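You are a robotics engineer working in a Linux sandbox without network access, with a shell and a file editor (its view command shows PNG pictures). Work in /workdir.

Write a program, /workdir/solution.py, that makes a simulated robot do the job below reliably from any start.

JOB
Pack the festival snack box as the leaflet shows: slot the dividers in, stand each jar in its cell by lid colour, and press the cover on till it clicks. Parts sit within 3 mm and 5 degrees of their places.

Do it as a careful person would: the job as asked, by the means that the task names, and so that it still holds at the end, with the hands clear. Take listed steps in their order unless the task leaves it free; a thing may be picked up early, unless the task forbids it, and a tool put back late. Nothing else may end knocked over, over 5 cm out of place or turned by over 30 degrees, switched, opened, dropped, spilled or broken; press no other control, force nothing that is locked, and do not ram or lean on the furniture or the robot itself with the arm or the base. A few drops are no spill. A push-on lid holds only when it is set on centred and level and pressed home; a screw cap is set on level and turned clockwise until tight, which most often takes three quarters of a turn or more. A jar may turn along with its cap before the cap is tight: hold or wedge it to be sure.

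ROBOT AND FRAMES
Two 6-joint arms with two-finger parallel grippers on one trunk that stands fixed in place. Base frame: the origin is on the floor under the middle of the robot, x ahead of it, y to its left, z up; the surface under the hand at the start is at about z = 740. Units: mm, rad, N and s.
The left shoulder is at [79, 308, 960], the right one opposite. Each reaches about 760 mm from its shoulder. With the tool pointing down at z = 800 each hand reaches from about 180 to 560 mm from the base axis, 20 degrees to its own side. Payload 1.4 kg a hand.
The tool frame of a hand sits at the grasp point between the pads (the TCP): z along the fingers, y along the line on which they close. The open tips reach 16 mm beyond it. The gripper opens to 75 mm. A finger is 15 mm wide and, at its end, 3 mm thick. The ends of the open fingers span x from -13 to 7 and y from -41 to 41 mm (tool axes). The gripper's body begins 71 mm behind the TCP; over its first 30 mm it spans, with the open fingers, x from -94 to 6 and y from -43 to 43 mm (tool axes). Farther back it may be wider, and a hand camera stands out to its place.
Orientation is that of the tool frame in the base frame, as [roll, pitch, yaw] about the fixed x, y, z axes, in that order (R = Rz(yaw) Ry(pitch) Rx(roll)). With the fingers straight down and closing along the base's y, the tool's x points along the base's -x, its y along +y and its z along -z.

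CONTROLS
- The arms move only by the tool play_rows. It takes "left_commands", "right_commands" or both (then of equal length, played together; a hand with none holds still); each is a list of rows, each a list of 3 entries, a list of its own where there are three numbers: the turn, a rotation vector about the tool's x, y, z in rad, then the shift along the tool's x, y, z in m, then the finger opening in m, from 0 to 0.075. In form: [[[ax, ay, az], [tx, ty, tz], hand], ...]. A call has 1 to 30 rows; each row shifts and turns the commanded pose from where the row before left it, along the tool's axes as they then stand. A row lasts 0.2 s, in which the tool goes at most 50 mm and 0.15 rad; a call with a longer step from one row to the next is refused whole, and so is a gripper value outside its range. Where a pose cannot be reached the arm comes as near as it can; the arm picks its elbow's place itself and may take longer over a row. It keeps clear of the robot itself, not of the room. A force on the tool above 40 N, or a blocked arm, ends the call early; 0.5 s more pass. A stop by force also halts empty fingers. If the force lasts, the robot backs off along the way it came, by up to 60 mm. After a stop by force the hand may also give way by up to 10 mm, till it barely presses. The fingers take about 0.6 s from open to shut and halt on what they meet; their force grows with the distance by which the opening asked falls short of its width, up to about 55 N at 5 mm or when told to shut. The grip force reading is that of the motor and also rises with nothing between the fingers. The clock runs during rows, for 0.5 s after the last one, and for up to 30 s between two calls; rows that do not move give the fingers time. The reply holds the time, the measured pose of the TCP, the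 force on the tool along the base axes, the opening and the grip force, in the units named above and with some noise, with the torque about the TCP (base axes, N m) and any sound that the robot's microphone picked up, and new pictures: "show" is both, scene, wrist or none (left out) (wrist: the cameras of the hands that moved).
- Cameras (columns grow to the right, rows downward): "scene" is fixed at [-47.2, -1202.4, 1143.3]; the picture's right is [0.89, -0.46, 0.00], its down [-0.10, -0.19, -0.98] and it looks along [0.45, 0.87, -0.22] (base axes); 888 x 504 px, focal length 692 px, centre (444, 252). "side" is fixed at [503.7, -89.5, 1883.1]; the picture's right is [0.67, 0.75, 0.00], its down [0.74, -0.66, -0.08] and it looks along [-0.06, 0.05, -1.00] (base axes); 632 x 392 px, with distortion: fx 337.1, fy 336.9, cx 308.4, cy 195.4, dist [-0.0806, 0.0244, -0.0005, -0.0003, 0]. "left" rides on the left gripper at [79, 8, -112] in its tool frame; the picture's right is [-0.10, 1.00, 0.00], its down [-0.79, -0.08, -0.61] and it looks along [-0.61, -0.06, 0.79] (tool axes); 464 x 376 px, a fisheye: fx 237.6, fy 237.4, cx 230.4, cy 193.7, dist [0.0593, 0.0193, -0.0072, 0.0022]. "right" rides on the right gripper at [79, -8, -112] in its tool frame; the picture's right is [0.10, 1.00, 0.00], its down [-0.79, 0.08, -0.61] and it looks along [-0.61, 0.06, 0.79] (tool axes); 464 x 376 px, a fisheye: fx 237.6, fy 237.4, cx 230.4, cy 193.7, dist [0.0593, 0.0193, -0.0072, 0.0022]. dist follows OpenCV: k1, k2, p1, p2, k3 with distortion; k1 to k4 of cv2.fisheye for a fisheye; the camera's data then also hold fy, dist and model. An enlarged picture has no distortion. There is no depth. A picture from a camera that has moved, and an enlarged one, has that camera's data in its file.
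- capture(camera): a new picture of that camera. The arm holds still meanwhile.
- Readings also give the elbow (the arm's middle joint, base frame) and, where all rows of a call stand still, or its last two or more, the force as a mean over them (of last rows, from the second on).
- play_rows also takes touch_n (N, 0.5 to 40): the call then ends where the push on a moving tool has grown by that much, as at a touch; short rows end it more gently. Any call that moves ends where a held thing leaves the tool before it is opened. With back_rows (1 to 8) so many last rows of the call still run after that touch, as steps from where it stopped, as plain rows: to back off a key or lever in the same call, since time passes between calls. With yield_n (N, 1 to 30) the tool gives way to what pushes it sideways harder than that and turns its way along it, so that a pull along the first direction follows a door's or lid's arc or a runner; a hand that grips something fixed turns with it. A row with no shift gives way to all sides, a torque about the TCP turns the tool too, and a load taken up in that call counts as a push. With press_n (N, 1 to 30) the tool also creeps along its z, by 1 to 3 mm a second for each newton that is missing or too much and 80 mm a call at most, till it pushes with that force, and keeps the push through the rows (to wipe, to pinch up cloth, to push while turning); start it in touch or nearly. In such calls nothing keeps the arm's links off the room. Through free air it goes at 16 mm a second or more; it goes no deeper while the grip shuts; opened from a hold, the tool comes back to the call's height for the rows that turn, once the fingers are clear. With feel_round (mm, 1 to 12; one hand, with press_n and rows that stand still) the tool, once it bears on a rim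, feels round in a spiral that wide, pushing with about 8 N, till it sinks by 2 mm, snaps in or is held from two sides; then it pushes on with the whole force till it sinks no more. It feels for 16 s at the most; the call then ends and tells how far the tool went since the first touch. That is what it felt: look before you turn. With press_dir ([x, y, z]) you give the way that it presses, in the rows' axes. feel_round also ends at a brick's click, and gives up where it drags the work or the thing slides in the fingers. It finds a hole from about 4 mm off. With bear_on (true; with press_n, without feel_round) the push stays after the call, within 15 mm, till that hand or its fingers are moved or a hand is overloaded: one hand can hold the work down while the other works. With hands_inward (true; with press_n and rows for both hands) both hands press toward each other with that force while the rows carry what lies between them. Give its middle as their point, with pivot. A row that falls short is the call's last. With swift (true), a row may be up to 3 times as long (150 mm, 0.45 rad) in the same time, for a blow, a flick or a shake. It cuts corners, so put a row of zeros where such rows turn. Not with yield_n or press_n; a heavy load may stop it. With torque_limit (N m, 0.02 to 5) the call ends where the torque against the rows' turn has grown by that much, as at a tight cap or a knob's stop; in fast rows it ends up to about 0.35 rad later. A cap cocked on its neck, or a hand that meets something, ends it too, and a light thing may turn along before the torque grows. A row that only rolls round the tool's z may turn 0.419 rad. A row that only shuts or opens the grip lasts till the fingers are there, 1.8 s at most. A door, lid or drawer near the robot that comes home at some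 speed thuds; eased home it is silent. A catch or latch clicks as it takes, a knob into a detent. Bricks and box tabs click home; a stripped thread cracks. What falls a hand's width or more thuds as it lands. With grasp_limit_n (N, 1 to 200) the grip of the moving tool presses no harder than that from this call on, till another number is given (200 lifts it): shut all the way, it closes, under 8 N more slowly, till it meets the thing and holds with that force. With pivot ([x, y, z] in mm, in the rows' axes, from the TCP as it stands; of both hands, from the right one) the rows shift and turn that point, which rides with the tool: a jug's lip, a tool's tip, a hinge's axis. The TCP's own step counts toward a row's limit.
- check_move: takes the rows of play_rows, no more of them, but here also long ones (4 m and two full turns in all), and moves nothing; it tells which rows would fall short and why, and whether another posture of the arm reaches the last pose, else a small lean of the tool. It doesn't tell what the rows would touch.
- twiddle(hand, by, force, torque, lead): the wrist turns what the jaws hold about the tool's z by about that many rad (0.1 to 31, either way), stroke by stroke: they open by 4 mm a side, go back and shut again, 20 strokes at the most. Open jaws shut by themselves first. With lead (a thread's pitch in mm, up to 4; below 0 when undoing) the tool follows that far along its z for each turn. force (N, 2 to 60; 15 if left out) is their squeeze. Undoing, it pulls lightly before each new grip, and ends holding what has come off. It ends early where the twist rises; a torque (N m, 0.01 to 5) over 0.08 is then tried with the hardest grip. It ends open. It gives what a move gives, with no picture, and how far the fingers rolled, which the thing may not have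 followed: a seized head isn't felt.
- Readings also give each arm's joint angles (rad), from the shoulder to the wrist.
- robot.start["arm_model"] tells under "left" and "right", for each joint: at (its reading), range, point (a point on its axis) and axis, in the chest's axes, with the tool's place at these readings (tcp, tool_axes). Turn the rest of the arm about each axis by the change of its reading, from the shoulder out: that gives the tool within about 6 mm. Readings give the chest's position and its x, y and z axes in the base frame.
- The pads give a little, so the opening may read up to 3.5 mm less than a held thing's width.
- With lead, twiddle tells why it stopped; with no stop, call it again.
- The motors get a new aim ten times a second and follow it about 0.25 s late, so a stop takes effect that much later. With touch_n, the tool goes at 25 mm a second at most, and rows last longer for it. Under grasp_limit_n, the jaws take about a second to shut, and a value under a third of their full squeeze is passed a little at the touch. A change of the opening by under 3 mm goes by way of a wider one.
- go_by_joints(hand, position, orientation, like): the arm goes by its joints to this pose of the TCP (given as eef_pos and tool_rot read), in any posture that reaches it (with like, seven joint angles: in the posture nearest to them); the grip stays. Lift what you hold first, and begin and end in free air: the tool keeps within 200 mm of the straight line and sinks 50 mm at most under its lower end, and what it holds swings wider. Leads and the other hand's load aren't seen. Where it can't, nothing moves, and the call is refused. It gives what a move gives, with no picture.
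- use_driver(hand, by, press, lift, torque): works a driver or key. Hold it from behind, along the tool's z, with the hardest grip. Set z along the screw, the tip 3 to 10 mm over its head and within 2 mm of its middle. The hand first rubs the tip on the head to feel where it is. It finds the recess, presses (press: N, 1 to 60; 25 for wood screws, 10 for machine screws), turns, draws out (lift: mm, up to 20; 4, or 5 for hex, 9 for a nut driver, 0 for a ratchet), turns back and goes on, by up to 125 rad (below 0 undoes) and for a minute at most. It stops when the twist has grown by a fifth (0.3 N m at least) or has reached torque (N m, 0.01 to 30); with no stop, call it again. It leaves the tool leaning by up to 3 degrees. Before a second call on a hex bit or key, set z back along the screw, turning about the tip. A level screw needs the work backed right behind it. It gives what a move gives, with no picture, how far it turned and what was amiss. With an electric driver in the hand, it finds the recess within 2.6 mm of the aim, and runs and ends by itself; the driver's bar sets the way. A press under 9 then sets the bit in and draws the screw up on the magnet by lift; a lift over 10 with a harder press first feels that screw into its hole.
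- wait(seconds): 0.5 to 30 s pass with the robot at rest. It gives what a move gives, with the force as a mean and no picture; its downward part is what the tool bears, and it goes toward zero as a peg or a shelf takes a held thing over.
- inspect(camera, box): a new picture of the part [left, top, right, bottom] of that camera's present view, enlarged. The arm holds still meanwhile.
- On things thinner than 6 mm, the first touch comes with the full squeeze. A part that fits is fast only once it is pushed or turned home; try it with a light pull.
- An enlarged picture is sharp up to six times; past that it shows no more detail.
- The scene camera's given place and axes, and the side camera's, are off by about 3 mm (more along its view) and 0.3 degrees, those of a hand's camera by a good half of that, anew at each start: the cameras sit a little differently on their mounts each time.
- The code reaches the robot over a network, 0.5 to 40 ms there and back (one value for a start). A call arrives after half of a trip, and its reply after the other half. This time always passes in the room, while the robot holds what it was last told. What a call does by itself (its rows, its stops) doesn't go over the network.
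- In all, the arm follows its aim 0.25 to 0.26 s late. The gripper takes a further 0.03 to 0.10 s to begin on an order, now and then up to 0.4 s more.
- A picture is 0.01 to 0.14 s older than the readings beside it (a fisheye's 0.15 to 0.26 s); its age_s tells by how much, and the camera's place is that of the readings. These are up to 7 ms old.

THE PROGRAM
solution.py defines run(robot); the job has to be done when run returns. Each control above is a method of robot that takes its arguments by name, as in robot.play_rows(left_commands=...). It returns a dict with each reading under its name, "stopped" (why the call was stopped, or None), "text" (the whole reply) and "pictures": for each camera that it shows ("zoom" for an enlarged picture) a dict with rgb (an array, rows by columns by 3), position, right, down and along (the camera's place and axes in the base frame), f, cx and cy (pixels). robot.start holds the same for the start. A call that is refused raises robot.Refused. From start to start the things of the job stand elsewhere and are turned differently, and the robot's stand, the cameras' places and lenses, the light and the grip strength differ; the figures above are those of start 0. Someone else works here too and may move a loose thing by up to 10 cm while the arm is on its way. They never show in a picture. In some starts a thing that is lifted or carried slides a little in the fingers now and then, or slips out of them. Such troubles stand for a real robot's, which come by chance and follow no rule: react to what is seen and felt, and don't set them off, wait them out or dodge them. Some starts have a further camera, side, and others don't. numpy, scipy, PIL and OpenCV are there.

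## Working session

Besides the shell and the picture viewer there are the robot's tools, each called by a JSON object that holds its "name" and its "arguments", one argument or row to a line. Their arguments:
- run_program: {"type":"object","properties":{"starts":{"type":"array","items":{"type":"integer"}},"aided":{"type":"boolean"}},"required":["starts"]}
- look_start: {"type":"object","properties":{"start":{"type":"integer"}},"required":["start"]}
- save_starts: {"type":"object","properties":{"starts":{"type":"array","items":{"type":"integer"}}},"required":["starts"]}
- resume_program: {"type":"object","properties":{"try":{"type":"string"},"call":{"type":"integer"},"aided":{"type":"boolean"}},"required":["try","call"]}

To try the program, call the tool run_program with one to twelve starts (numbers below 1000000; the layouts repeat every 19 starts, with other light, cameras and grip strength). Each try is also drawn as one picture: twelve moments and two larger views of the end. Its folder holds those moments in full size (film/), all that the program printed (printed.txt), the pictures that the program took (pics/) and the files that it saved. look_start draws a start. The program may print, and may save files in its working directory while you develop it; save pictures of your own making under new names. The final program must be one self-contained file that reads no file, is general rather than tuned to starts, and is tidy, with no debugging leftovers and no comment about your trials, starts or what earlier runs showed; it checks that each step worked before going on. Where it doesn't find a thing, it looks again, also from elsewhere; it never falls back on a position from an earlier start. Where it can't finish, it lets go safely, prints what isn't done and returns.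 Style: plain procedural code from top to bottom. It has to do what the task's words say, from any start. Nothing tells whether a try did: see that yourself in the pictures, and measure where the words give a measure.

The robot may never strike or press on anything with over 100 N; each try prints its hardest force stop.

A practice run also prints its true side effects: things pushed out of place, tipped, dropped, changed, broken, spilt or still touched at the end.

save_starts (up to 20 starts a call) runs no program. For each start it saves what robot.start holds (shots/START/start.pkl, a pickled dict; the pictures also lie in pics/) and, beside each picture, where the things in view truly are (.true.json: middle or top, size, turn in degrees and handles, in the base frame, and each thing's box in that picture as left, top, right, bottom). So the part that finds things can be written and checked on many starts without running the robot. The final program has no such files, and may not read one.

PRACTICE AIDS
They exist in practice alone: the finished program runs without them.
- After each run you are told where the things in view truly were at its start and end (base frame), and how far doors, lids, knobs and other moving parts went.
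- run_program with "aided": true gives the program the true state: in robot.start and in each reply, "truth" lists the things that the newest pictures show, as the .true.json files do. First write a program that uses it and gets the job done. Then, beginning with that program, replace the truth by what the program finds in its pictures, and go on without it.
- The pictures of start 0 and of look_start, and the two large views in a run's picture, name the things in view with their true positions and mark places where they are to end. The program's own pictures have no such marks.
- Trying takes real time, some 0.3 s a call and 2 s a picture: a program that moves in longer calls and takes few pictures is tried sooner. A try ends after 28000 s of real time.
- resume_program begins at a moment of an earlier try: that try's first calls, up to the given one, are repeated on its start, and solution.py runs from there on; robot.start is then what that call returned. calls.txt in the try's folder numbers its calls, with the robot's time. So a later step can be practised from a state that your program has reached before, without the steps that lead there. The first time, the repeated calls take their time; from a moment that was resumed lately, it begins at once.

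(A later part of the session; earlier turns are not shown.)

View /workdir/my/a.png

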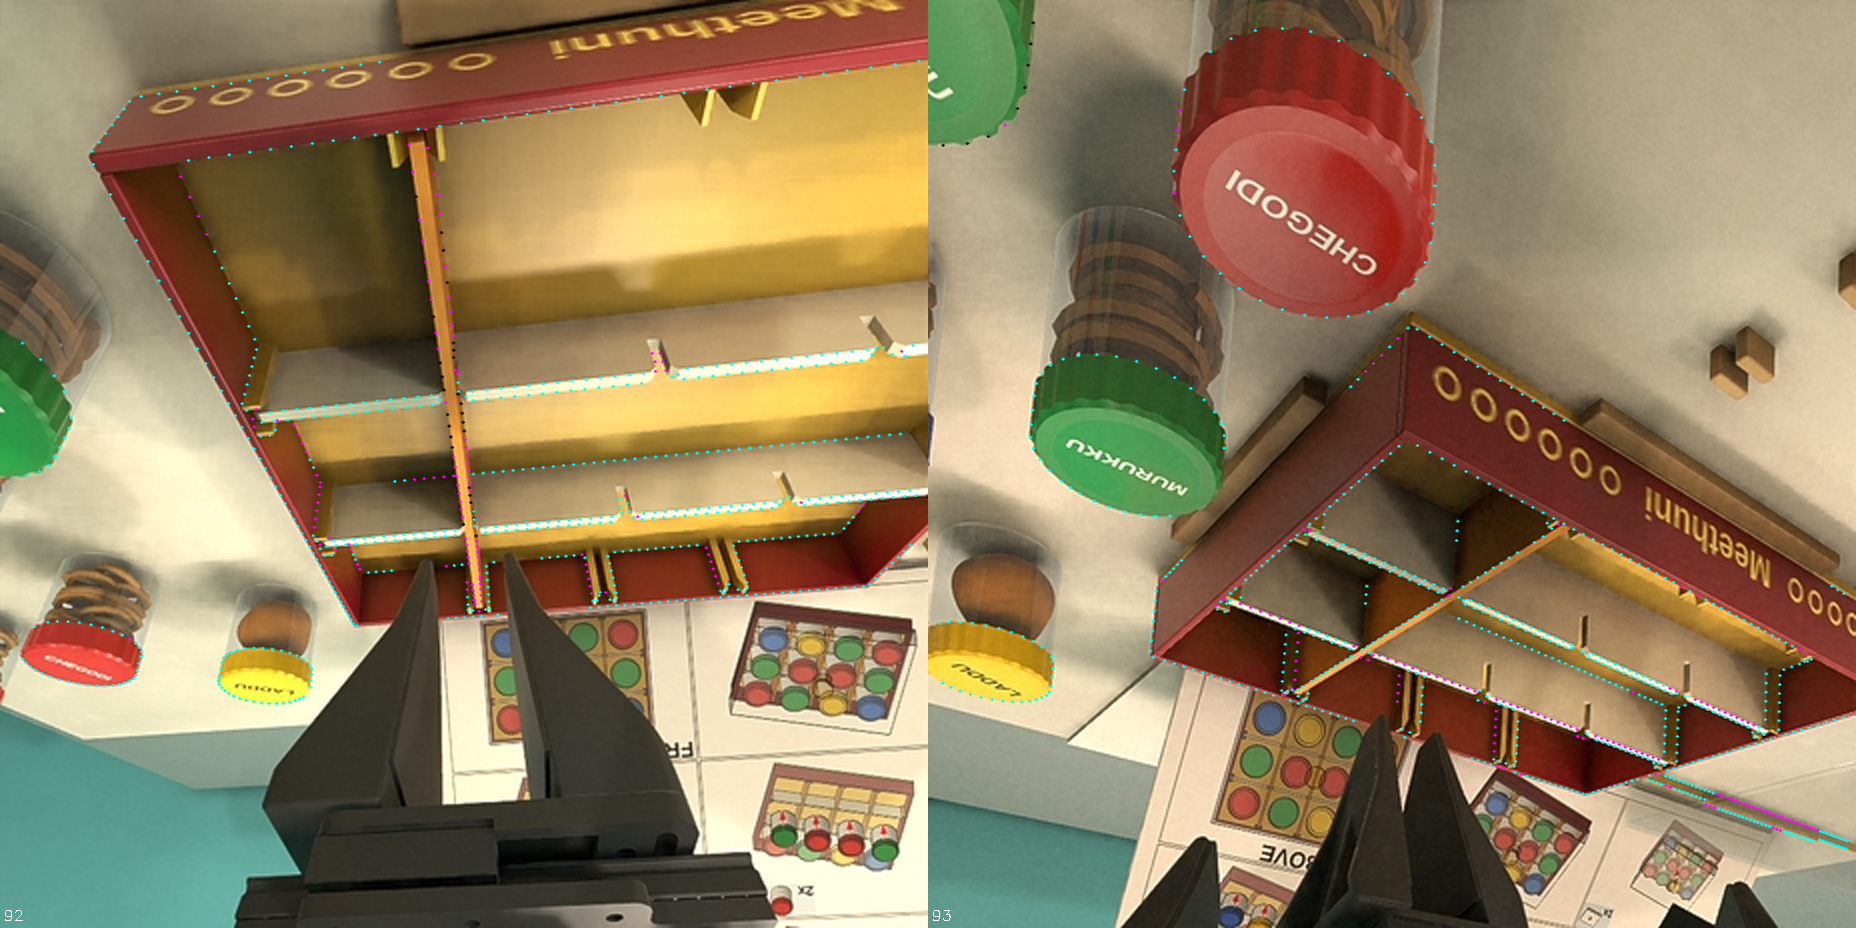

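```bash
cd /workdir && wc -l src/* && cat build.sh && cat src/p1_geometry.py src/p2_shapes.py
```

```text
  146 src/p1_geometry.py
  135 src/p2_shapes.py
  127 src/p3_vision.py
  174 src/p4_filter.py
  223 src/p5_motion.py
  175 src/p6_find.py
   64 src/p7_plan.py
  216 src/p8_steps.py
 1260 total
#!/bin/sh
# dev build by default; "final" strips the tracing
cd /workdir
if [ "$1" = final ]; then cat src/p*.py | grep -v '# DEV$' > solution.py; else cat src/p*.py my/dev.py $1 > solution.py; fi
python3 -c "compile(open('solution.py').read(),'s','exec')"
"""Packs the festival snack box: dividers, jars by lid colour, cover.

The hand cameras measure the parts by fitting their outlines. One Kalman filter holds the places of all
parts together with the errors of both arms' readings. Units are mm, rad and N.
"""
import itertools

import cv2
import numpy as np
from scipy.linalg import block_diag
from scipy.ndimage import correlate1d
from scipy.spatial import ConvexHull
from scipy.spatial.transform import Rotation

HANDS = ('left', 'right')
SIDE = {'left': 1.0, 'right': -1.0}
OTHER = {'left': 'right', 'right': 'left'}


# ---------------------------------------------------------------- frames

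def rot(v):
    return cv2.Rodrigues(np.array(v, float))[0]


def rotvec(R):
    return Rotation.from_matrix(R).as_rotvec()


def frame(R, p):
    T = np.eye(4)
    T[:3, :3], T[:3, 3] = R, p
    return T


def inv(T):
    return frame(T[:3, :3].T, -T[:3, :3].T @ T[:3, 3])


def shift(x=0.0, y=0.0, z=0.0, yaw=0.0):
    return frame(rot([0, 0, yaw]), [x, y, z])


def apply(T, P):
    return np.asarray(P, float) @ T[:3, :3].T + T[:3, 3]


def twist(v):
    return frame(rot(v[3:]), v[:3])


def untwist(T):
    return np.r_[T[:3, 3], rotvec(T[:3, :3])]


def adjoint(T):
    """Carries a small shift and turn from the frame T into the frame in which T is given."""
    x, y, z = T[:3, 3]
    A = np.zeros((6, 6))
    A[:3, :3] = A[3:, 3:] = T[:3, :3]
    A[:3, 3:] = np.array([[0, -z, y], [z, 0, -x], [-y, x, 0]]) @ T[:3, :3]
    return A


def yaw_of(T):
    return np.arctan2(T[1, 0], T[0, 0])


def length(v, axis=None):
    return np.linalg.norm(v, axis=axis)


# ---------------------------------------------------------------- the arms' kinematics

SHOULDER = {hand: np.array([60.0, 300.0 * SIDE[hand], 960.0]) for hand in HANDS}
LINKS = np.array([[0, 0, 0], [20, 0, 0], [0, 0, 264], [245, 0, 60], [0, 0, -74], [0, 0, 0]], float)
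AXES = np.array([[0, 0, 1], [0, 1, 0], [0, 1, 0], [0, 1, 0], [1, 0, 0], [0, 0, 1]], float)
TOOL_DOWN = np.diag([-1.0, 1.0, -1.0])
FLANGE = frame(TOOL_DOWN, [-44, 0, -166.3])
PAD = np.array([0.0, 0.0, 8.0])       # the point between the pads that is put on a part, in the tool's frame
LONGEST_SPAN = 513.5
JOINT_RANGE = np.radians([[-100, -60, -60, -82, -80, -112], [100, 100, 65, -7, 80, 112]])


def tool_axes(heading, tilt=0.0, lean=0.0):
    """heading: the way from the camera to the fingers; tilt: fingers swung that way; lean: swung to its left."""
    return rot([0, 0, heading]) @ rot([lean, 0, 0]) @ rot([0, -tilt, 0]) @ TOOL_DOWN


def link_frames(hand, q):
    frames = [frame(np.eye(3), SHOULDER[hand])]
    for link, axis, angle in zip(LINKS, AXES, q):
        frames.append(frames[-1] @ frame(rot(axis * angle), link))
    return np.array(frames[1:] + [frames[-1] @ FLANGE])


def forward(hand, q):
    return link_frames(hand, q)[-1]


def inverse(hand, T):
    """The joint angles for a tool pose. A pose out of reach is drawn in toward the shoulder."""
    wrist = (T @ inv(FLANGE))[:3, 3] - SHOULDER[hand]
    swing = np.arctan2(wrist[1], wrist[0])
    M = rot([0, 0, -swing]) @ T[:3, :3] @ TOOL_DOWN
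    pitch, lean, roll = np.arctan2(M[0, 2], M[2, 2]), -np.arcsin(M[1, 2]), np.arctan2(M[1, 0], M[1, 1])
    out = length(wrist[:2]) - LINKS[1, 0] - LINKS[4, 2] * np.sin(pitch)
    up = wrist[2] - LINKS[4, 2] * np.cos(pitch)
    out = min(out, np.sqrt(max(LONGEST_SPAN ** 2 - up ** 2, 0)))
    span, upper, fore = np.hypot(out, up), length(LINKS[2]), length(LINKS[3])
    at_shoulder = np.arccos(np.clip((upper ** 2 + span ** 2 - fore ** 2) / (2 * upper * span), -1, 1))
    at_wrist = np.arccos(np.clip((fore ** 2 + span ** 2 - upper ** 2) / (2 * fore * span), -1, 1))
    shoulder = np.pi / 2 - np.arctan2(up, out) - at_shoulder
    forearm = at_wrist - np.arctan2(up, out) + np.arctan2(LINKS[3, 2], LINKS[3, 0])
    return np.array([swing, shoulder, forearm - shoulder, pitch - forearm, lean, roll])


def jacobian(hand, q, point=(0, 0, 0)):
    """Shift of a point of the tool and turn of the tool, in base axes, for each joint."""
    frames = link_frames(hand, q)
    axes = np.einsum('nij,nj->ni', frames[:6, :3, :3], AXES)
    return np.c_[np.cross(axes, apply(frames[-1], point) - frames[:6, :3, 3]), axes].T


def weight_torques(hand, q):
    """Rough torques of the arm's own weight on its joints, in N m."""
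    frames = link_frames(hand, q)
    centres = np.vstack([frames[2:5, :3, 3], apply(frames[5], [0, 0, -70])])
    weights = np.outer([15, 10, 5, 7], [0, 0, -0.001])
    return np.array([np.cross(centres - T[:3, 3], weights)[max(j - 2, 0):].sum(0) @ T[:3, :3] @ AXES[j]
                     for j, T in enumerate(frames[:6])])


def band(hand, q):
    """The joints stick until the command leads them by this much."""
    return np.radians([0.48, 0.38 + 0.11 * weight_torques(hand, q)[1], 1.03, 0.9, 0.78, 0.83])


def read_joints(reply, hand):
    """The joint angles of a reply, counted as above, and refined by the finer reading of the tool's place."""
    q = np.delete(np.array(reply[hand + '_joint angles'], float), 2) - np.array([0, 0, 1, 1, 1, 0]) * np.pi / 2
    q *= [-SIDE[hand], 1, 1, 1, SIDE[hand], SIDE[hand]]
    J = jacobian(hand, q)[:3]
    return q + J.T @ np.linalg.solve(J @ J.T + np.eye(3) * 140.0 ** 2, reply[hand + '_eef_pos'] - forward(hand, q)[:3, 3])


# ---------------------------------------------------------------- the parts of the kit

BOARD = 752.0                 # height given to the surface under the box; the arms are calibrated against it
BOX = (89.5, 118.6, 33.0)     # half depth, half width, height
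FLOOR = 4.0
PITCH = 58.0
CELLS = PITCH * np.array([(x, y) for x in (1, 0, -1) for y in (1.5, 0.5, -0.5, -1.5)])
JAR = (22.0, 52.0)            # radius, height
HALF_LENGTH = {'long': 115.5, 'short': 86.5}
DIVIDER_HEIGHT = 28.0
COVER = (93.8, 123.3, 37.0)
LEDGE = 8.0                   # height of the ledges by which the cover rests on the box
KNOB_TOP = 64.0
COLOURS = ('red', 'green', 'yellow', 'blue')

# Usual, lowest and highest tint (log R/G, log G/B) of each material.
PAINT = {
    'board':  ((0.03, 0.12), (-0.2, -0.2), (0.3, 0.5)),
    'ivory':  ((0.05, 0.2), (-0.15, -0.15), (0.3, 0.8)),
    'bright': ((0.05, 0.15), (-0.15, -0.15), (0.3, 0.7)),
    'maroon': ((0.95, 0.15), (0.35, -0.4), (2.6, 1.2)),
    'gold':   ((0.25, 1.0), (-0.05, 0.3), (0.55, 2.5)),
    'orange': ((0.7, 1.0), (0.3, 0.3), (1.2, 2.5)),
    'red':    ((1.2, 0.0), (0.25, -0.4), (2.8, 0.5)),
    'green':  ((-0.9, 0.55), (-2.8, 0.05), (-0.15, 1.6)),
    'blue':   ((-0.6, -0.8), (-2.0, -2.0), (0.0, -0.15)),
    'yellow': ((0.2, 1.4), (-0.05, 0.35), (0.5, 3.0)),
    'brown':  ((0.3, 0.35), (-0.3, -0.3), (1.0, 1.5)),
    'hand':   ((0.05, 0.05), (-0.3, -0.3), (0.5, 0.8)),
}
PAINT_NUMBER = {paint: number for number, paint in enumerate(PAINT)}
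USUAL, LOWEST, HIGHEST = np.array(list(PAINT.values())).transpose(1, 0, 2)


def solid(points, paint, traced=True, spacing=4.0):
    """A convex piece. Its marks lie along its edges: place, direction and the normals of the two faces."""
    points = np.array(points, float)
    hull = ConvexHull(points)
    normals, marks = hull.equations[:, :3], []
    for i, neighbours in enumerate(hull.neighbors if traced else []):
        for k, j in enumerate(neighbours):
            if i < j and normals[i] @ normals[j] < 0.9999:
                a, b = points[np.delete(hull.simplices[i], k)]
                count = int(length(b - a) / spacing + 0.7)
                marks += [np.r_[a + (n + 0.5) / count * (b - a), (b - a) / length(b - a), normals[i], normals[j]]
                          for n in range(count)]
    planes = hull.equations[np.unique(hull.equations.round(4) + 0.0, axis=0, return_index=True)[1]]
    return dict(points=points, planes=planes, paint=PAINT_NUMBER[paint], marks=np.reshape(marks, (-1, 12)),
                middle=points.mean(0), radius=length(points - points.mean(0), 1).max())


def corners(xs, ys, zs):
    return np.array(list(itertools.product(xs, ys, zs)), float)


def rings(*sizes):
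    turn = np.arange(32) * np.pi / 16
    return np.vstack([np.c_[r * np.cos(turn), r * np.sin(turn), np.full(32, z)] for r, z in sizes])


def box_shape(x=BOX[0], y=BOX[1], top=BOX[2], wall=2.5, rib=4.85, deep=5.5, floor=FLOOR):
    shape = [solid(corners((-x, x), (-y, y), (0, floor)), 'gold', False)]
    for s in (-1, 1):
        shape += [solid(corners((s * x, s * (x - wall)), (-y, y), (floor, top)), 'maroon'),
                  solid(corners((-x, x), (s * y, s * (y - wall)), (floor, top)), 'maroon'),
                  solid(corners((s * x, s * (x + 10)), (-62, 62), (0, 6.5)), 'hand', False),
                  solid(corners((-54, 54), (s * y, s * (y + 10)), (0, 6.5)), 'hand', False)]
        for side in (-1, 1):
            cut = [(side * u, z) for u, z in ((1.8, floor), (rib, floor), (rib, top), (4.2, top), (1.8, top - 4))]
            shape += [solid([(s * (x - wall - d), at + u, z) for u, z in cut for d in (0, deep)], 'gold')
                      for at in (-PITCH, 0, PITCH)]
            shape += [solid([(at + u, s * (y - wall - d), z) for u, z in cut for d in (0, deep)], 'gold')
                      for at in (-PITCH / 2, PITCH / 2)]
    return shape


def jar_shape(colour, radius=JAR[0], neck=39.6, top=JAR[1], bevel=1.5, flat=20.0):
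    return [solid(rings((radius, neck), (radius, top - bevel), (flat, top)), colour),
            solid(rings((20.5, 0), (20.5, neck)), 'brown', False)]


def plate(cut, paint):
    return solid([(x, y, z) for x, z in cut for y in (-1.5, 1.5)], paint)


def long_shape(end=HALF_LENGTH['long'], top=DIVIDER_HEIGHT, mouth=3.8, bevel=2.5):
    shape = [plate([(s * x, z) for s in (-1, 1) for x, z in ((end - bevel, 0), (end, bevel), (end, 14))], 'ivory')]
    for a, b in itertools.pairwise((-2 * end, -PITCH, 0, PITCH, 2 * end)):
        cut = [(np.clip(x, -end, end), z) for u, z in ((1.8, 14), (1.8, top - 2.5), (mouth, top - 0.1), (mouth, top))
               for x in (a + u, b - u)]
        shape += [plate(cut[:6], 'ivory'), plate(cut[4:], 'bright')]
    return shape


def short_shape(end=HALF_LENGTH['short'], top=DIVIDER_HEIGHT, bevel=2.5, notch=2.0):
    shape = [plate([(x, z) for x in (-end, end) for z in (14, top)], 'orange'),
             plate([(s * (PITCH / 2 - notch), z) for s in (-1, 1) for z in (0, 14)], 'orange')]
    cut = ((PITCH / 2 + notch, 14), (PITCH / 2 + notch, 0), (end - bevel, 0), (end, bevel), (end, 14))
    return shape + [plate([(s * x, z) for x, z in cut], 'orange') for s in (-1, 1)]


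def cover_shape(x=COVER[0], y=COVER[1], roof=COVER[2], top=KNOB_TOP, wall=3.2, band=4.4, head=14.9, stem=9.0, thick=9.6):
    shape = [solid(rings((stem, top - thick - 4), (head, top - thick), (head, top - 1.5), (head - 1.5, top)), 'gold', spacing=3),
             solid(rings((stem, roof + 4), (stem, top - thick - 4)), 'gold'),
             solid(rings((14, roof), (stem, roof + 4)), 'gold')]
    for s in (-1, 1):
        shape += [solid(corners((s * x, s * (x - wall)), (-y, y), (0, band)), 'gold'),
                  solid(corners((-x, x), (s * y, s * (y - wall)), (0, band)), 'gold'),
                  solid(corners((s * (x - wall), s * (x - 6)), (-58, 58), (LEDGE, LEDGE + 1)), 'gold')]
    return shape


def hand_shape(gap):
    """What a hand hides in the pictures, with a margin."""
    shape = [solid(corners((-94, 8), (-58, 58), (-110, -68)), 'hand', False),
             solid(corners((-84, -4), (-40, 40), (-270, -110)), 'hand', False)]
    for s in (-1, 1):
        tip = corners((-5, 8), (s * (gap / 2 - 2), s * (gap / 2 + 5)), (18,))
        root = corners((-70, 8), (s * (gap / 2 - 1), s * (gap / 2 + 32)), (-70,))
        shape.append(solid(np.vstack([tip, root]), 'hand', False))
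    return shape


SHAPES = dict(box=box_shape(), long=long_shape(), short=short_shape(), cover=cover_shape(),
              **{colour: jar_shape(colour) for colour in COLOURS})
# The block that each kind fills, the corners of its underside, and the pieces of it that a hand must keep off.
BLOCK = {kind: solid(corners((-x, x), (-y, y), (0, z)), 'board', False) for kind, (x, y, z) in dict(
    box=BOX, cover=COVER, **{kind: (end, 1.5, DIVIDER_HEIGHT) for kind, end in HALF_LENGTH.items()}).items()}
BLOCK.update(dict.fromkeys(COLOURS, solid(rings((JAR[0], 0), JAR)[::2], 'board', False)))
FEET = {kind: block['points'][block['points'][:, 2] == 0] for kind, block in BLOCK.items()}
BULK = {kind: [block] for kind, block in BLOCK.items()}
BULK.update(cover=[BLOCK['cover'], SHAPES['cover'][0]],
            box=[piece for piece in SHAPES['box'] if piece['paint'] == PAINT_NUMBER['maroon']])
```

```bash
cd /workdir && cat src/p3_vision.py src/p4_filter.py
```

```text
# ---------------------------------------------------------------- fitting a shape to a picture

def project(pic, P):
    return P[..., :2] / np.maximum(P[..., 2:], 1e-3) * pic['f'] + pic['centre']


def in_picture(pic, uv, margin=4):
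    return np.all((uv > margin) & (uv < np.array(pic['rgb'].shape[1::-1]) - 1 - margin), -1)


def sample(image, uv):
    uv = np.clip(uv, -1e4, 1e4).astype(np.float32)
    return cv2.remap(image, uv[..., 0], uv[..., 1], cv2.INTER_LINEAR, borderMode=cv2.BORDER_REPLICATE)


def tint(rgb):
    return -np.diff(np.log(rgb + 8.0))


def likeness(tints, paint):
    odd = np.maximum(np.maximum(LOWEST[paint] - tints, tints - HIGHEST[paint]), 0).sum(-1)
    return np.exp(-(odd / 0.15) ** 2)


def cast(pic, scene, uv):
    """The paint and the number of the solid that each pixel sees. scene: (pose in the camera's frame, shape) pairs."""
    rays = np.c_[(uv - pic['centre']) / pic['f'], np.ones(len(uv))]
    unit = rays / length(rays, 1)[:, None]
    depth, paint, owner = np.full(len(uv), 1e6), np.zeros(len(uv), int), np.full(len(uv), -1)
    for number, (T, piece) in enumerate((T, piece) for T, shape in scene for piece in shape):
        middle = apply(T, piece['middle'])
        near = np.flatnonzero((unit @ middle) ** 2 > middle @ middle - piece['radius'] ** 2)
        if len(near):
            normals = piece['planes'][:, :3] @ T[:3, :3].T
            slope = rays[near] @ normals.T + 1e-12
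            meet = (normals @ T[:3, 3] - piece['planes'][:, 3]) / slope
            enter = np.where(slope < 0, meet, -1e9).max(1)
            hit = (enter > 0) & (enter < np.where(slope > 0, meet, 1e9).min(1)) & (enter < depth[near])
            depth[near[hit]], paint[near[hit]], owner[near[hit]] = enter[hit], piece['paint'], number
    return paint, owner


def outline(pic, T, shape, others):
    """The visible marks on a shape's outline: places, pixels, outward normals, and the paints inside and outside."""
    marks = np.vstack([np.c_[piece['marks'], np.full(len(piece['marks']), i)] for i, piece in enumerate(shape)])
    view = marks[:, :3] - inv(T)[:3, 3]
    P = apply(T, marks[:, :3])
    uv = project(pic, P)
    keep = (np.sum(view * marks[:, 6:9], 1) * np.sum(view * marks[:, 9:12], 1) < 0) & (P[:, 2] > 20) & in_picture(pic, uv)
    marks, view, uv = marks[keep], view[keep], uv[keep]
    across = np.cross(view, marks[:, 3:6])
    across *= np.sign(np.sum(across * (marks[:, 6:9] + marks[:, 9:12]), 1))[:, None]
    normal = (across @ T[:3, :3].T)[:, :2]
    normal /= length(normal, 1)[:, None] + 1e-9
    seen = cast(pic, [(T, shape)] + others, np.vstack([uv + k * normal for k in (-1.6, -0.2, 0.5, 2.5)]))
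    paint, owner = (a.reshape(4, len(uv)) for a in seen)
    keep = ((owner[1] == marks[:, 12]) & (paint[0] == paint[1]) & (paint[1] != paint[2]) & (paint[2] == paint[3])
            & (paint[2] != PAINT_NUMBER['hand']))
    return marks[keep, :3], uv[keep], normal[keep], paint[1, keep], paint[2, keep]


def edge_scores(pic, uv, normal, inner, outer, reach):
    """How well each place along the normals looks like the step from the inner paint to the outer, and where it lies."""
    steps = np.arange(-reach - 3, reach + 4)
    line = uv[:, None] + steps[:, None] * normal[:, None]
    along = normal[:, None, ::-1] * [1, -1]
    rgb = np.mean([sample(pic['rgb'], line + k * along) for k in (-1.5, -0.5, 0.5, 1.5)], 0)
    inside, outside = (rgb[:, 1:-5] + rgb[:, 2:-4]) / 2, (rgb[:, 4:-2] + rgb[:, 5:-1]) / 2
    way = (USUAL[inner] - USUAL[outer]) * [1, 0.6]
    step = np.sum((tint(inside) - tint(outside)) * (way / (length(way, 1)[:, None] + 1e-9))[:, None], 2)
    brighter = np.log((inside.sum(2) + 24) / (outside.sum(2) + 24))
    pale = length(way, 1) < 0.1
    step[pale] = np.where((inner == PAINT_NUMBER['bright'])[:, None], brighter, np.abs(brighter))[pale]
    score = (np.tanh(np.maximum(step - 0.04, 0) / 0.2) * likeness(tint(inside), inner[:, None])
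             * (0.6 + 0.4 * likeness(tint(outside), outer[:, None])))
    slope = correlate1d(length(rgb[:, 2:] - rgb[:, :-2], 2), [0.2, 0.6, 0.2], axis=1)
    before, here, after = slope[:, 1:-3], slope[:, 2:-2], slope[:, 3:-1]
    peak = (here >= before) & (here > after)
    return score * peak, steps[3:-3] + peak * 0.5 * (before - after) / np.minimum(before - 2 * here + after, -1e-6)


def best_match(score, J, z, scale):
    """A search by a shrinking cloud of guesses for the change of z that puts most marks on an edge."""
    rng = np.random.default_rng(0)
    score, J = score[::len(J) // 250 + 1], J[::len(J) // 250 + 1]
    cloud = rng.normal(size=(1500, len(z))) * 1.3 * scale
    for blur in np.geomspace(max(0.35 * np.median(length(J, 1)) * scale, 1.2), 1.0, 6):
        width = int(2 * blur) + 1
        padded = np.pad(score, ((0, 0), (width + 1, width + 1)))
        soft = np.max([np.roll(padded, k, 1) * np.exp(-0.5 * (k / blur) ** 2) for k in range(-width, width + 1)], 0)
        at = np.clip(np.rint(cloud @ J.T).astype(int) + soft.shape[1] // 2, 0, soft.shape[1] - 1)
        merit = soft[np.arange(len(J)), at].mean(1) - 0.004 * np.sum((z + cloud) ** 2, 1)
        best = cloud[np.argsort(-merit)[:60]]
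        pick = rng.integers(60, size=(3, 900))
        cloud = np.vstack([best, best[pick[0] // 3] + 0.5 * (best[pick[1]] - best[pick[2]])])
    return best[0]


def fit(pic, T, shape, others, spread):
    """Moves a shape from T (camera's frame) onto its outline, by z times the columns of spread (one sigma each).

    Gives z, the information on it, and the share and the count of the marks that lie on an edge.
    """
    unit = np.eye(spread.shape[1])
    z = np.zeros(len(unit))
    for scale in (1.0, 0.3, 0, 0):
        X, uv, normal, inner, outer = outline(pic, T @ twist(spread @ z), shape, others)
        if len(X) < 8:
            return dict(z=z, info=0 * unit, share=0.0, count=0, marks=len(X))
        J = np.stack([np.sum((project(pic, apply(T @ twist(spread @ (z + 0.01 * e)), X)) - uv) * normal, 1) / 0.01
                      for e in unit], 1)
        sway = np.percentile(length(J, 1), 70) * scale
        score, exact = edge_scores(pic, uv, normal, inner, outer, int(np.clip(3 * sway + 3, 6, 90)))
        dz = best_match(score, J, z, scale) if sway > 0.8 else 0 * z
        rows, noise = np.arange(len(X)), 0.5 ** 2 * max(1.0, len(X) / 25)
        for slack in (3.0, 2.0, 1.5, 1.2, 1.0):
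            miss = exact - (J @ dz)[:, None]
            k = np.argmax(score * np.exp(-0.5 * (miss / (1.5 * slack)) ** 2), 1)
            weight = score[rows, k] / (1 + (miss[rows, k] / slack) ** 2) ** 2
            info = J.T @ (J * weight[:, None]) / noise
            dz = np.linalg.solve(info + unit, J.T @ (weight * exact[rows, k]) / noise - z)
        z = z + dz
    good = (score[rows, k] > 0.2) & (np.abs(exact[rows, k] - J @ dz) < 1.5)
    pic['dbg'] = (uv + normal * (J @ dz)[:, None], good, X, exact[rows, k] - J @ dz, inner, outer, normal)  # DEV
    return dict(z=z, info=info, share=good.mean(), count=int(good.sum()), marks=len(X))


# ---------------------------------------------------------------- what is known: the Kalman filter

# A joint's true angle differs from its reading by terms that go with: nothing, the load, the angle, the lead, chance.
JOINT_TERMS = np.radians([[0] * 6, [0] * 6, [0] * 6, [-0.21, -0.12, -0.08, -0.1, -0.16, -0.1], [0] * 6]).ravel()
JOINT_SIGMA = np.radians([[1.7] * 6, [0, 0.1, 0.1, 0.6, 0.6, 0], [0.4] * 6, [0.06] * 6, [0.15] * 6]).ravel()
SLIDE = [3.0, 0.3, 3.0, 0.01, 0.05, 0.01]


def camera_frame(shot):
    return frame(Rotation.from_matrix(np.c_[shot['right'], shot['down'], shot['along']]).as_matrix(), shot['position'])


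def new_world(robot):
    w = dict(robot=robot, arm={}, value={}, at={}, parent={}, P=np.zeros((0, 0)),
             wanted={}, kind={}, doubts={}, lost_at={}, packed={}, layout=[], clicks=0)
    for hand in HANDS:
        q = read_joints(robot.start, hand)
        lens = inv(forward(hand, q)) @ camera_frame(robot.start['pictures'][hand])
        w['arm'][hand] = dict(q=q, command=forward(hand, q), lead=np.zeros(6), gap=75.0, width=75.0, lens=lens, holds=None,
                              weight=0.0)
        set_state(w, hand + ' shoulder', shift(*SHOULDER[hand]), [4, 4, 10, 0.004, 0.004, 0.004])
        set_state(w, hand + ' joints', JOINT_TERMS.copy(), JOINT_SIGMA)
        set_state(w, hand + ' camera', lens, [1.8, 1.8, 2.2, 0.004, 0.004, 0.004], hand)
    return w


def set_state(w, name, value, sigma, parent=None, H=None):
    """Gives an entry a new value with this uncertainty, beside what it takes over from other entries through H."""
    if name not in w['at']:
        w['at'][name] = slice(len(w['P']), len(w['P']) + len(sigma))
        w['P'] = np.pad(w['P'], (0, len(sigma)))
    at, P = w['at'][name], w['P']
    H = np.zeros((len(sigma), len(P))) if H is None else np.pad(H, ((0, 0), (0, len(P) - H.shape[1])))
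    shared = H @ P
    P[at], P[:, at] = shared, shared.T
    P[at, at] = shared @ H.T
    w['value'][name], w['parent'][name] = value, parent
    loosen(w, name, sigma)


def loosen(w, name, sigma):
    """Adds uncertainty to an entry: in its own axes, or for a held part in those of the tool, about the pads."""
    spread = np.diag(sigma)
    if name in w['kind'] and w['parent'][name]:
        spread = adjoint(inv(w['value'][name]) @ shift(*PAD)) @ spread
    w['P'][w['at'][name], w['at'][name]] += spread @ spread.T


def joint_terms(hand, q, lead):
    factors = (np.ones(6), weight_torques(hand, q) - [0, 10, 6, 0, 0, 0], q, np.clip(lead / band(hand, q), -1, 1), np.ones(6))
    return np.hstack([np.diag(factor) for factor in factors])


def locate(w, name):
    """The pose of a hand, a camera or a part, and how it moves, in its own axes, with the filter's entries."""
    if name is None:
        return np.eye(4), np.zeros((6, len(w['P'])))
    if name in HANDS:
        terms = joint_terms(name, w['arm'][name]['q'], w['arm'][name]['lead'])
        q = w['arm'][name]['q'] + terms @ w['value'][name + ' joints']
        parent, at, own = name + ' shoulder', w['at'][name + ' joints'], shift(*-SHOULDER[name]) @ forward(name, q)
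        moves = block_diag(own[:3, :3].T, own[:3, :3].T) @ jacobian(name, q) @ terms
    else:
        parent, at, own, moves = w['parent'][name], w['at'][name], w['value'][name], np.eye(6)
    T, H = locate(w, parent)
    H = adjoint(inv(own)) @ H
    H[:, at] += moves
    return T @ own, H


def pose(w, name):
    return locate(w, name)[0]


def relate(w, seen_from, name):
    (A, HA), (B, HB) = locate(w, seen_from), locate(w, name)
    return inv(A) @ B, HB - adjoint(inv(B) @ A) @ HA


def place_of(w, name):
    return inv(pose(w, 'box')) @ pose(w, name)


def correct(w, H, spread, z, info):
    """Takes in a measurement: what H describes was found at spread @ z, where spread @ spread.T was its covariance."""
    gain = w['P'] @ H.T @ np.linalg.inv(spread).T
    unit = np.eye(len(z))
    P = w['P'] - gain @ (unit - np.linalg.inv(unit + info)) @ gain.T
    w['P'] = (P + P.T) / 2
    change = gain @ z
    for name, value in w['value'].items():
        step = change[w['at'][name]]
        w['value'][name] = value @ twist(step) if value.ndim == 2 else value + step


def note_joints(w, hand, q, lead):
    """Takes in a new posture; the chance term of the joints' errors fades with the way gone."""
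    arm = w['arm'][hand]
    kept = np.exp(-0.03 - length(q - arm['q']) / 0.6)
    at = slice(w['at'][hand + ' joints'].stop - 6, w['at'][hand + ' joints'].stop)
    w['value'][hand + ' joints'][-6:] *= kept
    w['P'][at] *= kept
    w['P'][:, at] *= kept
    w['P'][at, at] += np.diag(JOINT_SIGMA[-6:] ** 2) * (1 - kept ** 2)
    arm.update(q=q, lead=lead)


def scene_of(w, pic, without=None):
    """All known parts and both hands in the camera's frame."""
    to_camera = inv(pose(w, pic['camera']) @ pic['turn'])
    return ([(to_camera @ pose(w, name), SHAPES[kind]) for name, kind in w['kind'].items() if name != without]
            + [(to_camera @ pose(w, hand), pic['hands'][hand]) for hand in HANDS])


def measure(w, pic, name, share=None, count=10, surprise=6.0):
    """Looks for a part near its known place. Where enough of its outline is there, the filter takes that in."""
    T, H = relate(w, pic['camera'], name)
    blur = np.diag([0.15, 0.15, 0.15, 0.001, 0.001, 0.001]) ** 2
    spread = np.linalg.cholesky(H @ w['P'] @ H.T + blur)
    found = fit(pic, inv(pic['turn']) @ T, SHAPES[w['kind'][name]], scene_of(w, pic, name), spread)
    share = share or (0.6 if w['kind'][name] in COLOURS else 0.45)
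    seen = found['share'] >= share and found['count'] >= count and length(found['z']) < surprise
    pic.setdefault('fits', []).append((name, seen, found, pic.pop('dbg', None)))  # DEV
    if seen:
        correct(w, H, spread, found['z'], found['info'])
        pic['seen'].add(name)
    elif found['marks'] >= 25 and found['share'] < 0.35 and length(T[:3, 3]) < 400:
        pic['missed'].add(name)
    return seen


def measure_all(w, pic):
    """Measures every known part, the box first. A held part that is not where it was may have slid in the fingers."""
    eye = pose(w, pic['camera'])[:3, 3]
    for name in sorted(w['kind'], key=lambda name: (name != 'box', length(pose(w, name)[:3, 3] - eye))):
        if not w['parent'][name]:
            measure(w, pic, name)
        elif not measure(w, pic, name, surprise=3.5):
            loosen(w, name, SLIDE)
            measure(w, pic, name)


def picture_of(w, hand, shot):
    arm = w['arm'][hand]
    return dict(rgb=shot['rgb'].astype(np.float32), f=shot['f'], centre=np.array([shot['cx'], shot['cy']]) - 0.5,
                camera=hand + ' camera', turn=inv(forward(hand, arm['q']) @ arm['lens']) @ camera_frame(shot),
                hands={h: hand_shape(w['arm'][h]['width']) for h in HANDS}, seen=set(), missed=set())


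def forget(w, name):
    w['lost_at'][name] = np.r_[pose(w, name)[:2, 3], BOARD]
    del w['kind'][name]


def look(w, hand, toward=None, half=150):
    """Takes a picture with a hand's camera, measures the known parts in it and looks for the missing ones."""
    whole = w['robot'].start['pictures'][hand]
    middle = np.array([whole['cx'], 0])
    if toward is not None:
        ray = apply(inv(pose(w, hand + ' camera')), toward)
        middle = [whole['cx'], whole['cy']] + whole['f'] * np.arccos(ray[2] / length(ray)) * ray[:2] / (length(ray[:2]) + 1e-9)
    u, v = np.clip(middle, half, np.array(whole['rgb'].shape[1::-1]) - half).astype(int).tolist()
    reply = w['robot'].inspect(camera=hand, box=[u - half, v - half, u + half, v + half])
    pic = picture_of(w, hand, reply['pictures']['zoom'])
    measure_all(w, pic)
    w['doubts'].update(dict.fromkeys(pic['seen'], 0))
    for name in sorted(pic['missed'] - pic['seen'] - {'box'} - set(w['packed'])):
        w['doubts'][name] += 2 if w['kind'][name] in COLOURS else 1
        if w['doubts'][name] >= 2 and not w['parent'][name]:
            forget(w, name)
    discover(w, pic)
    return pic
```

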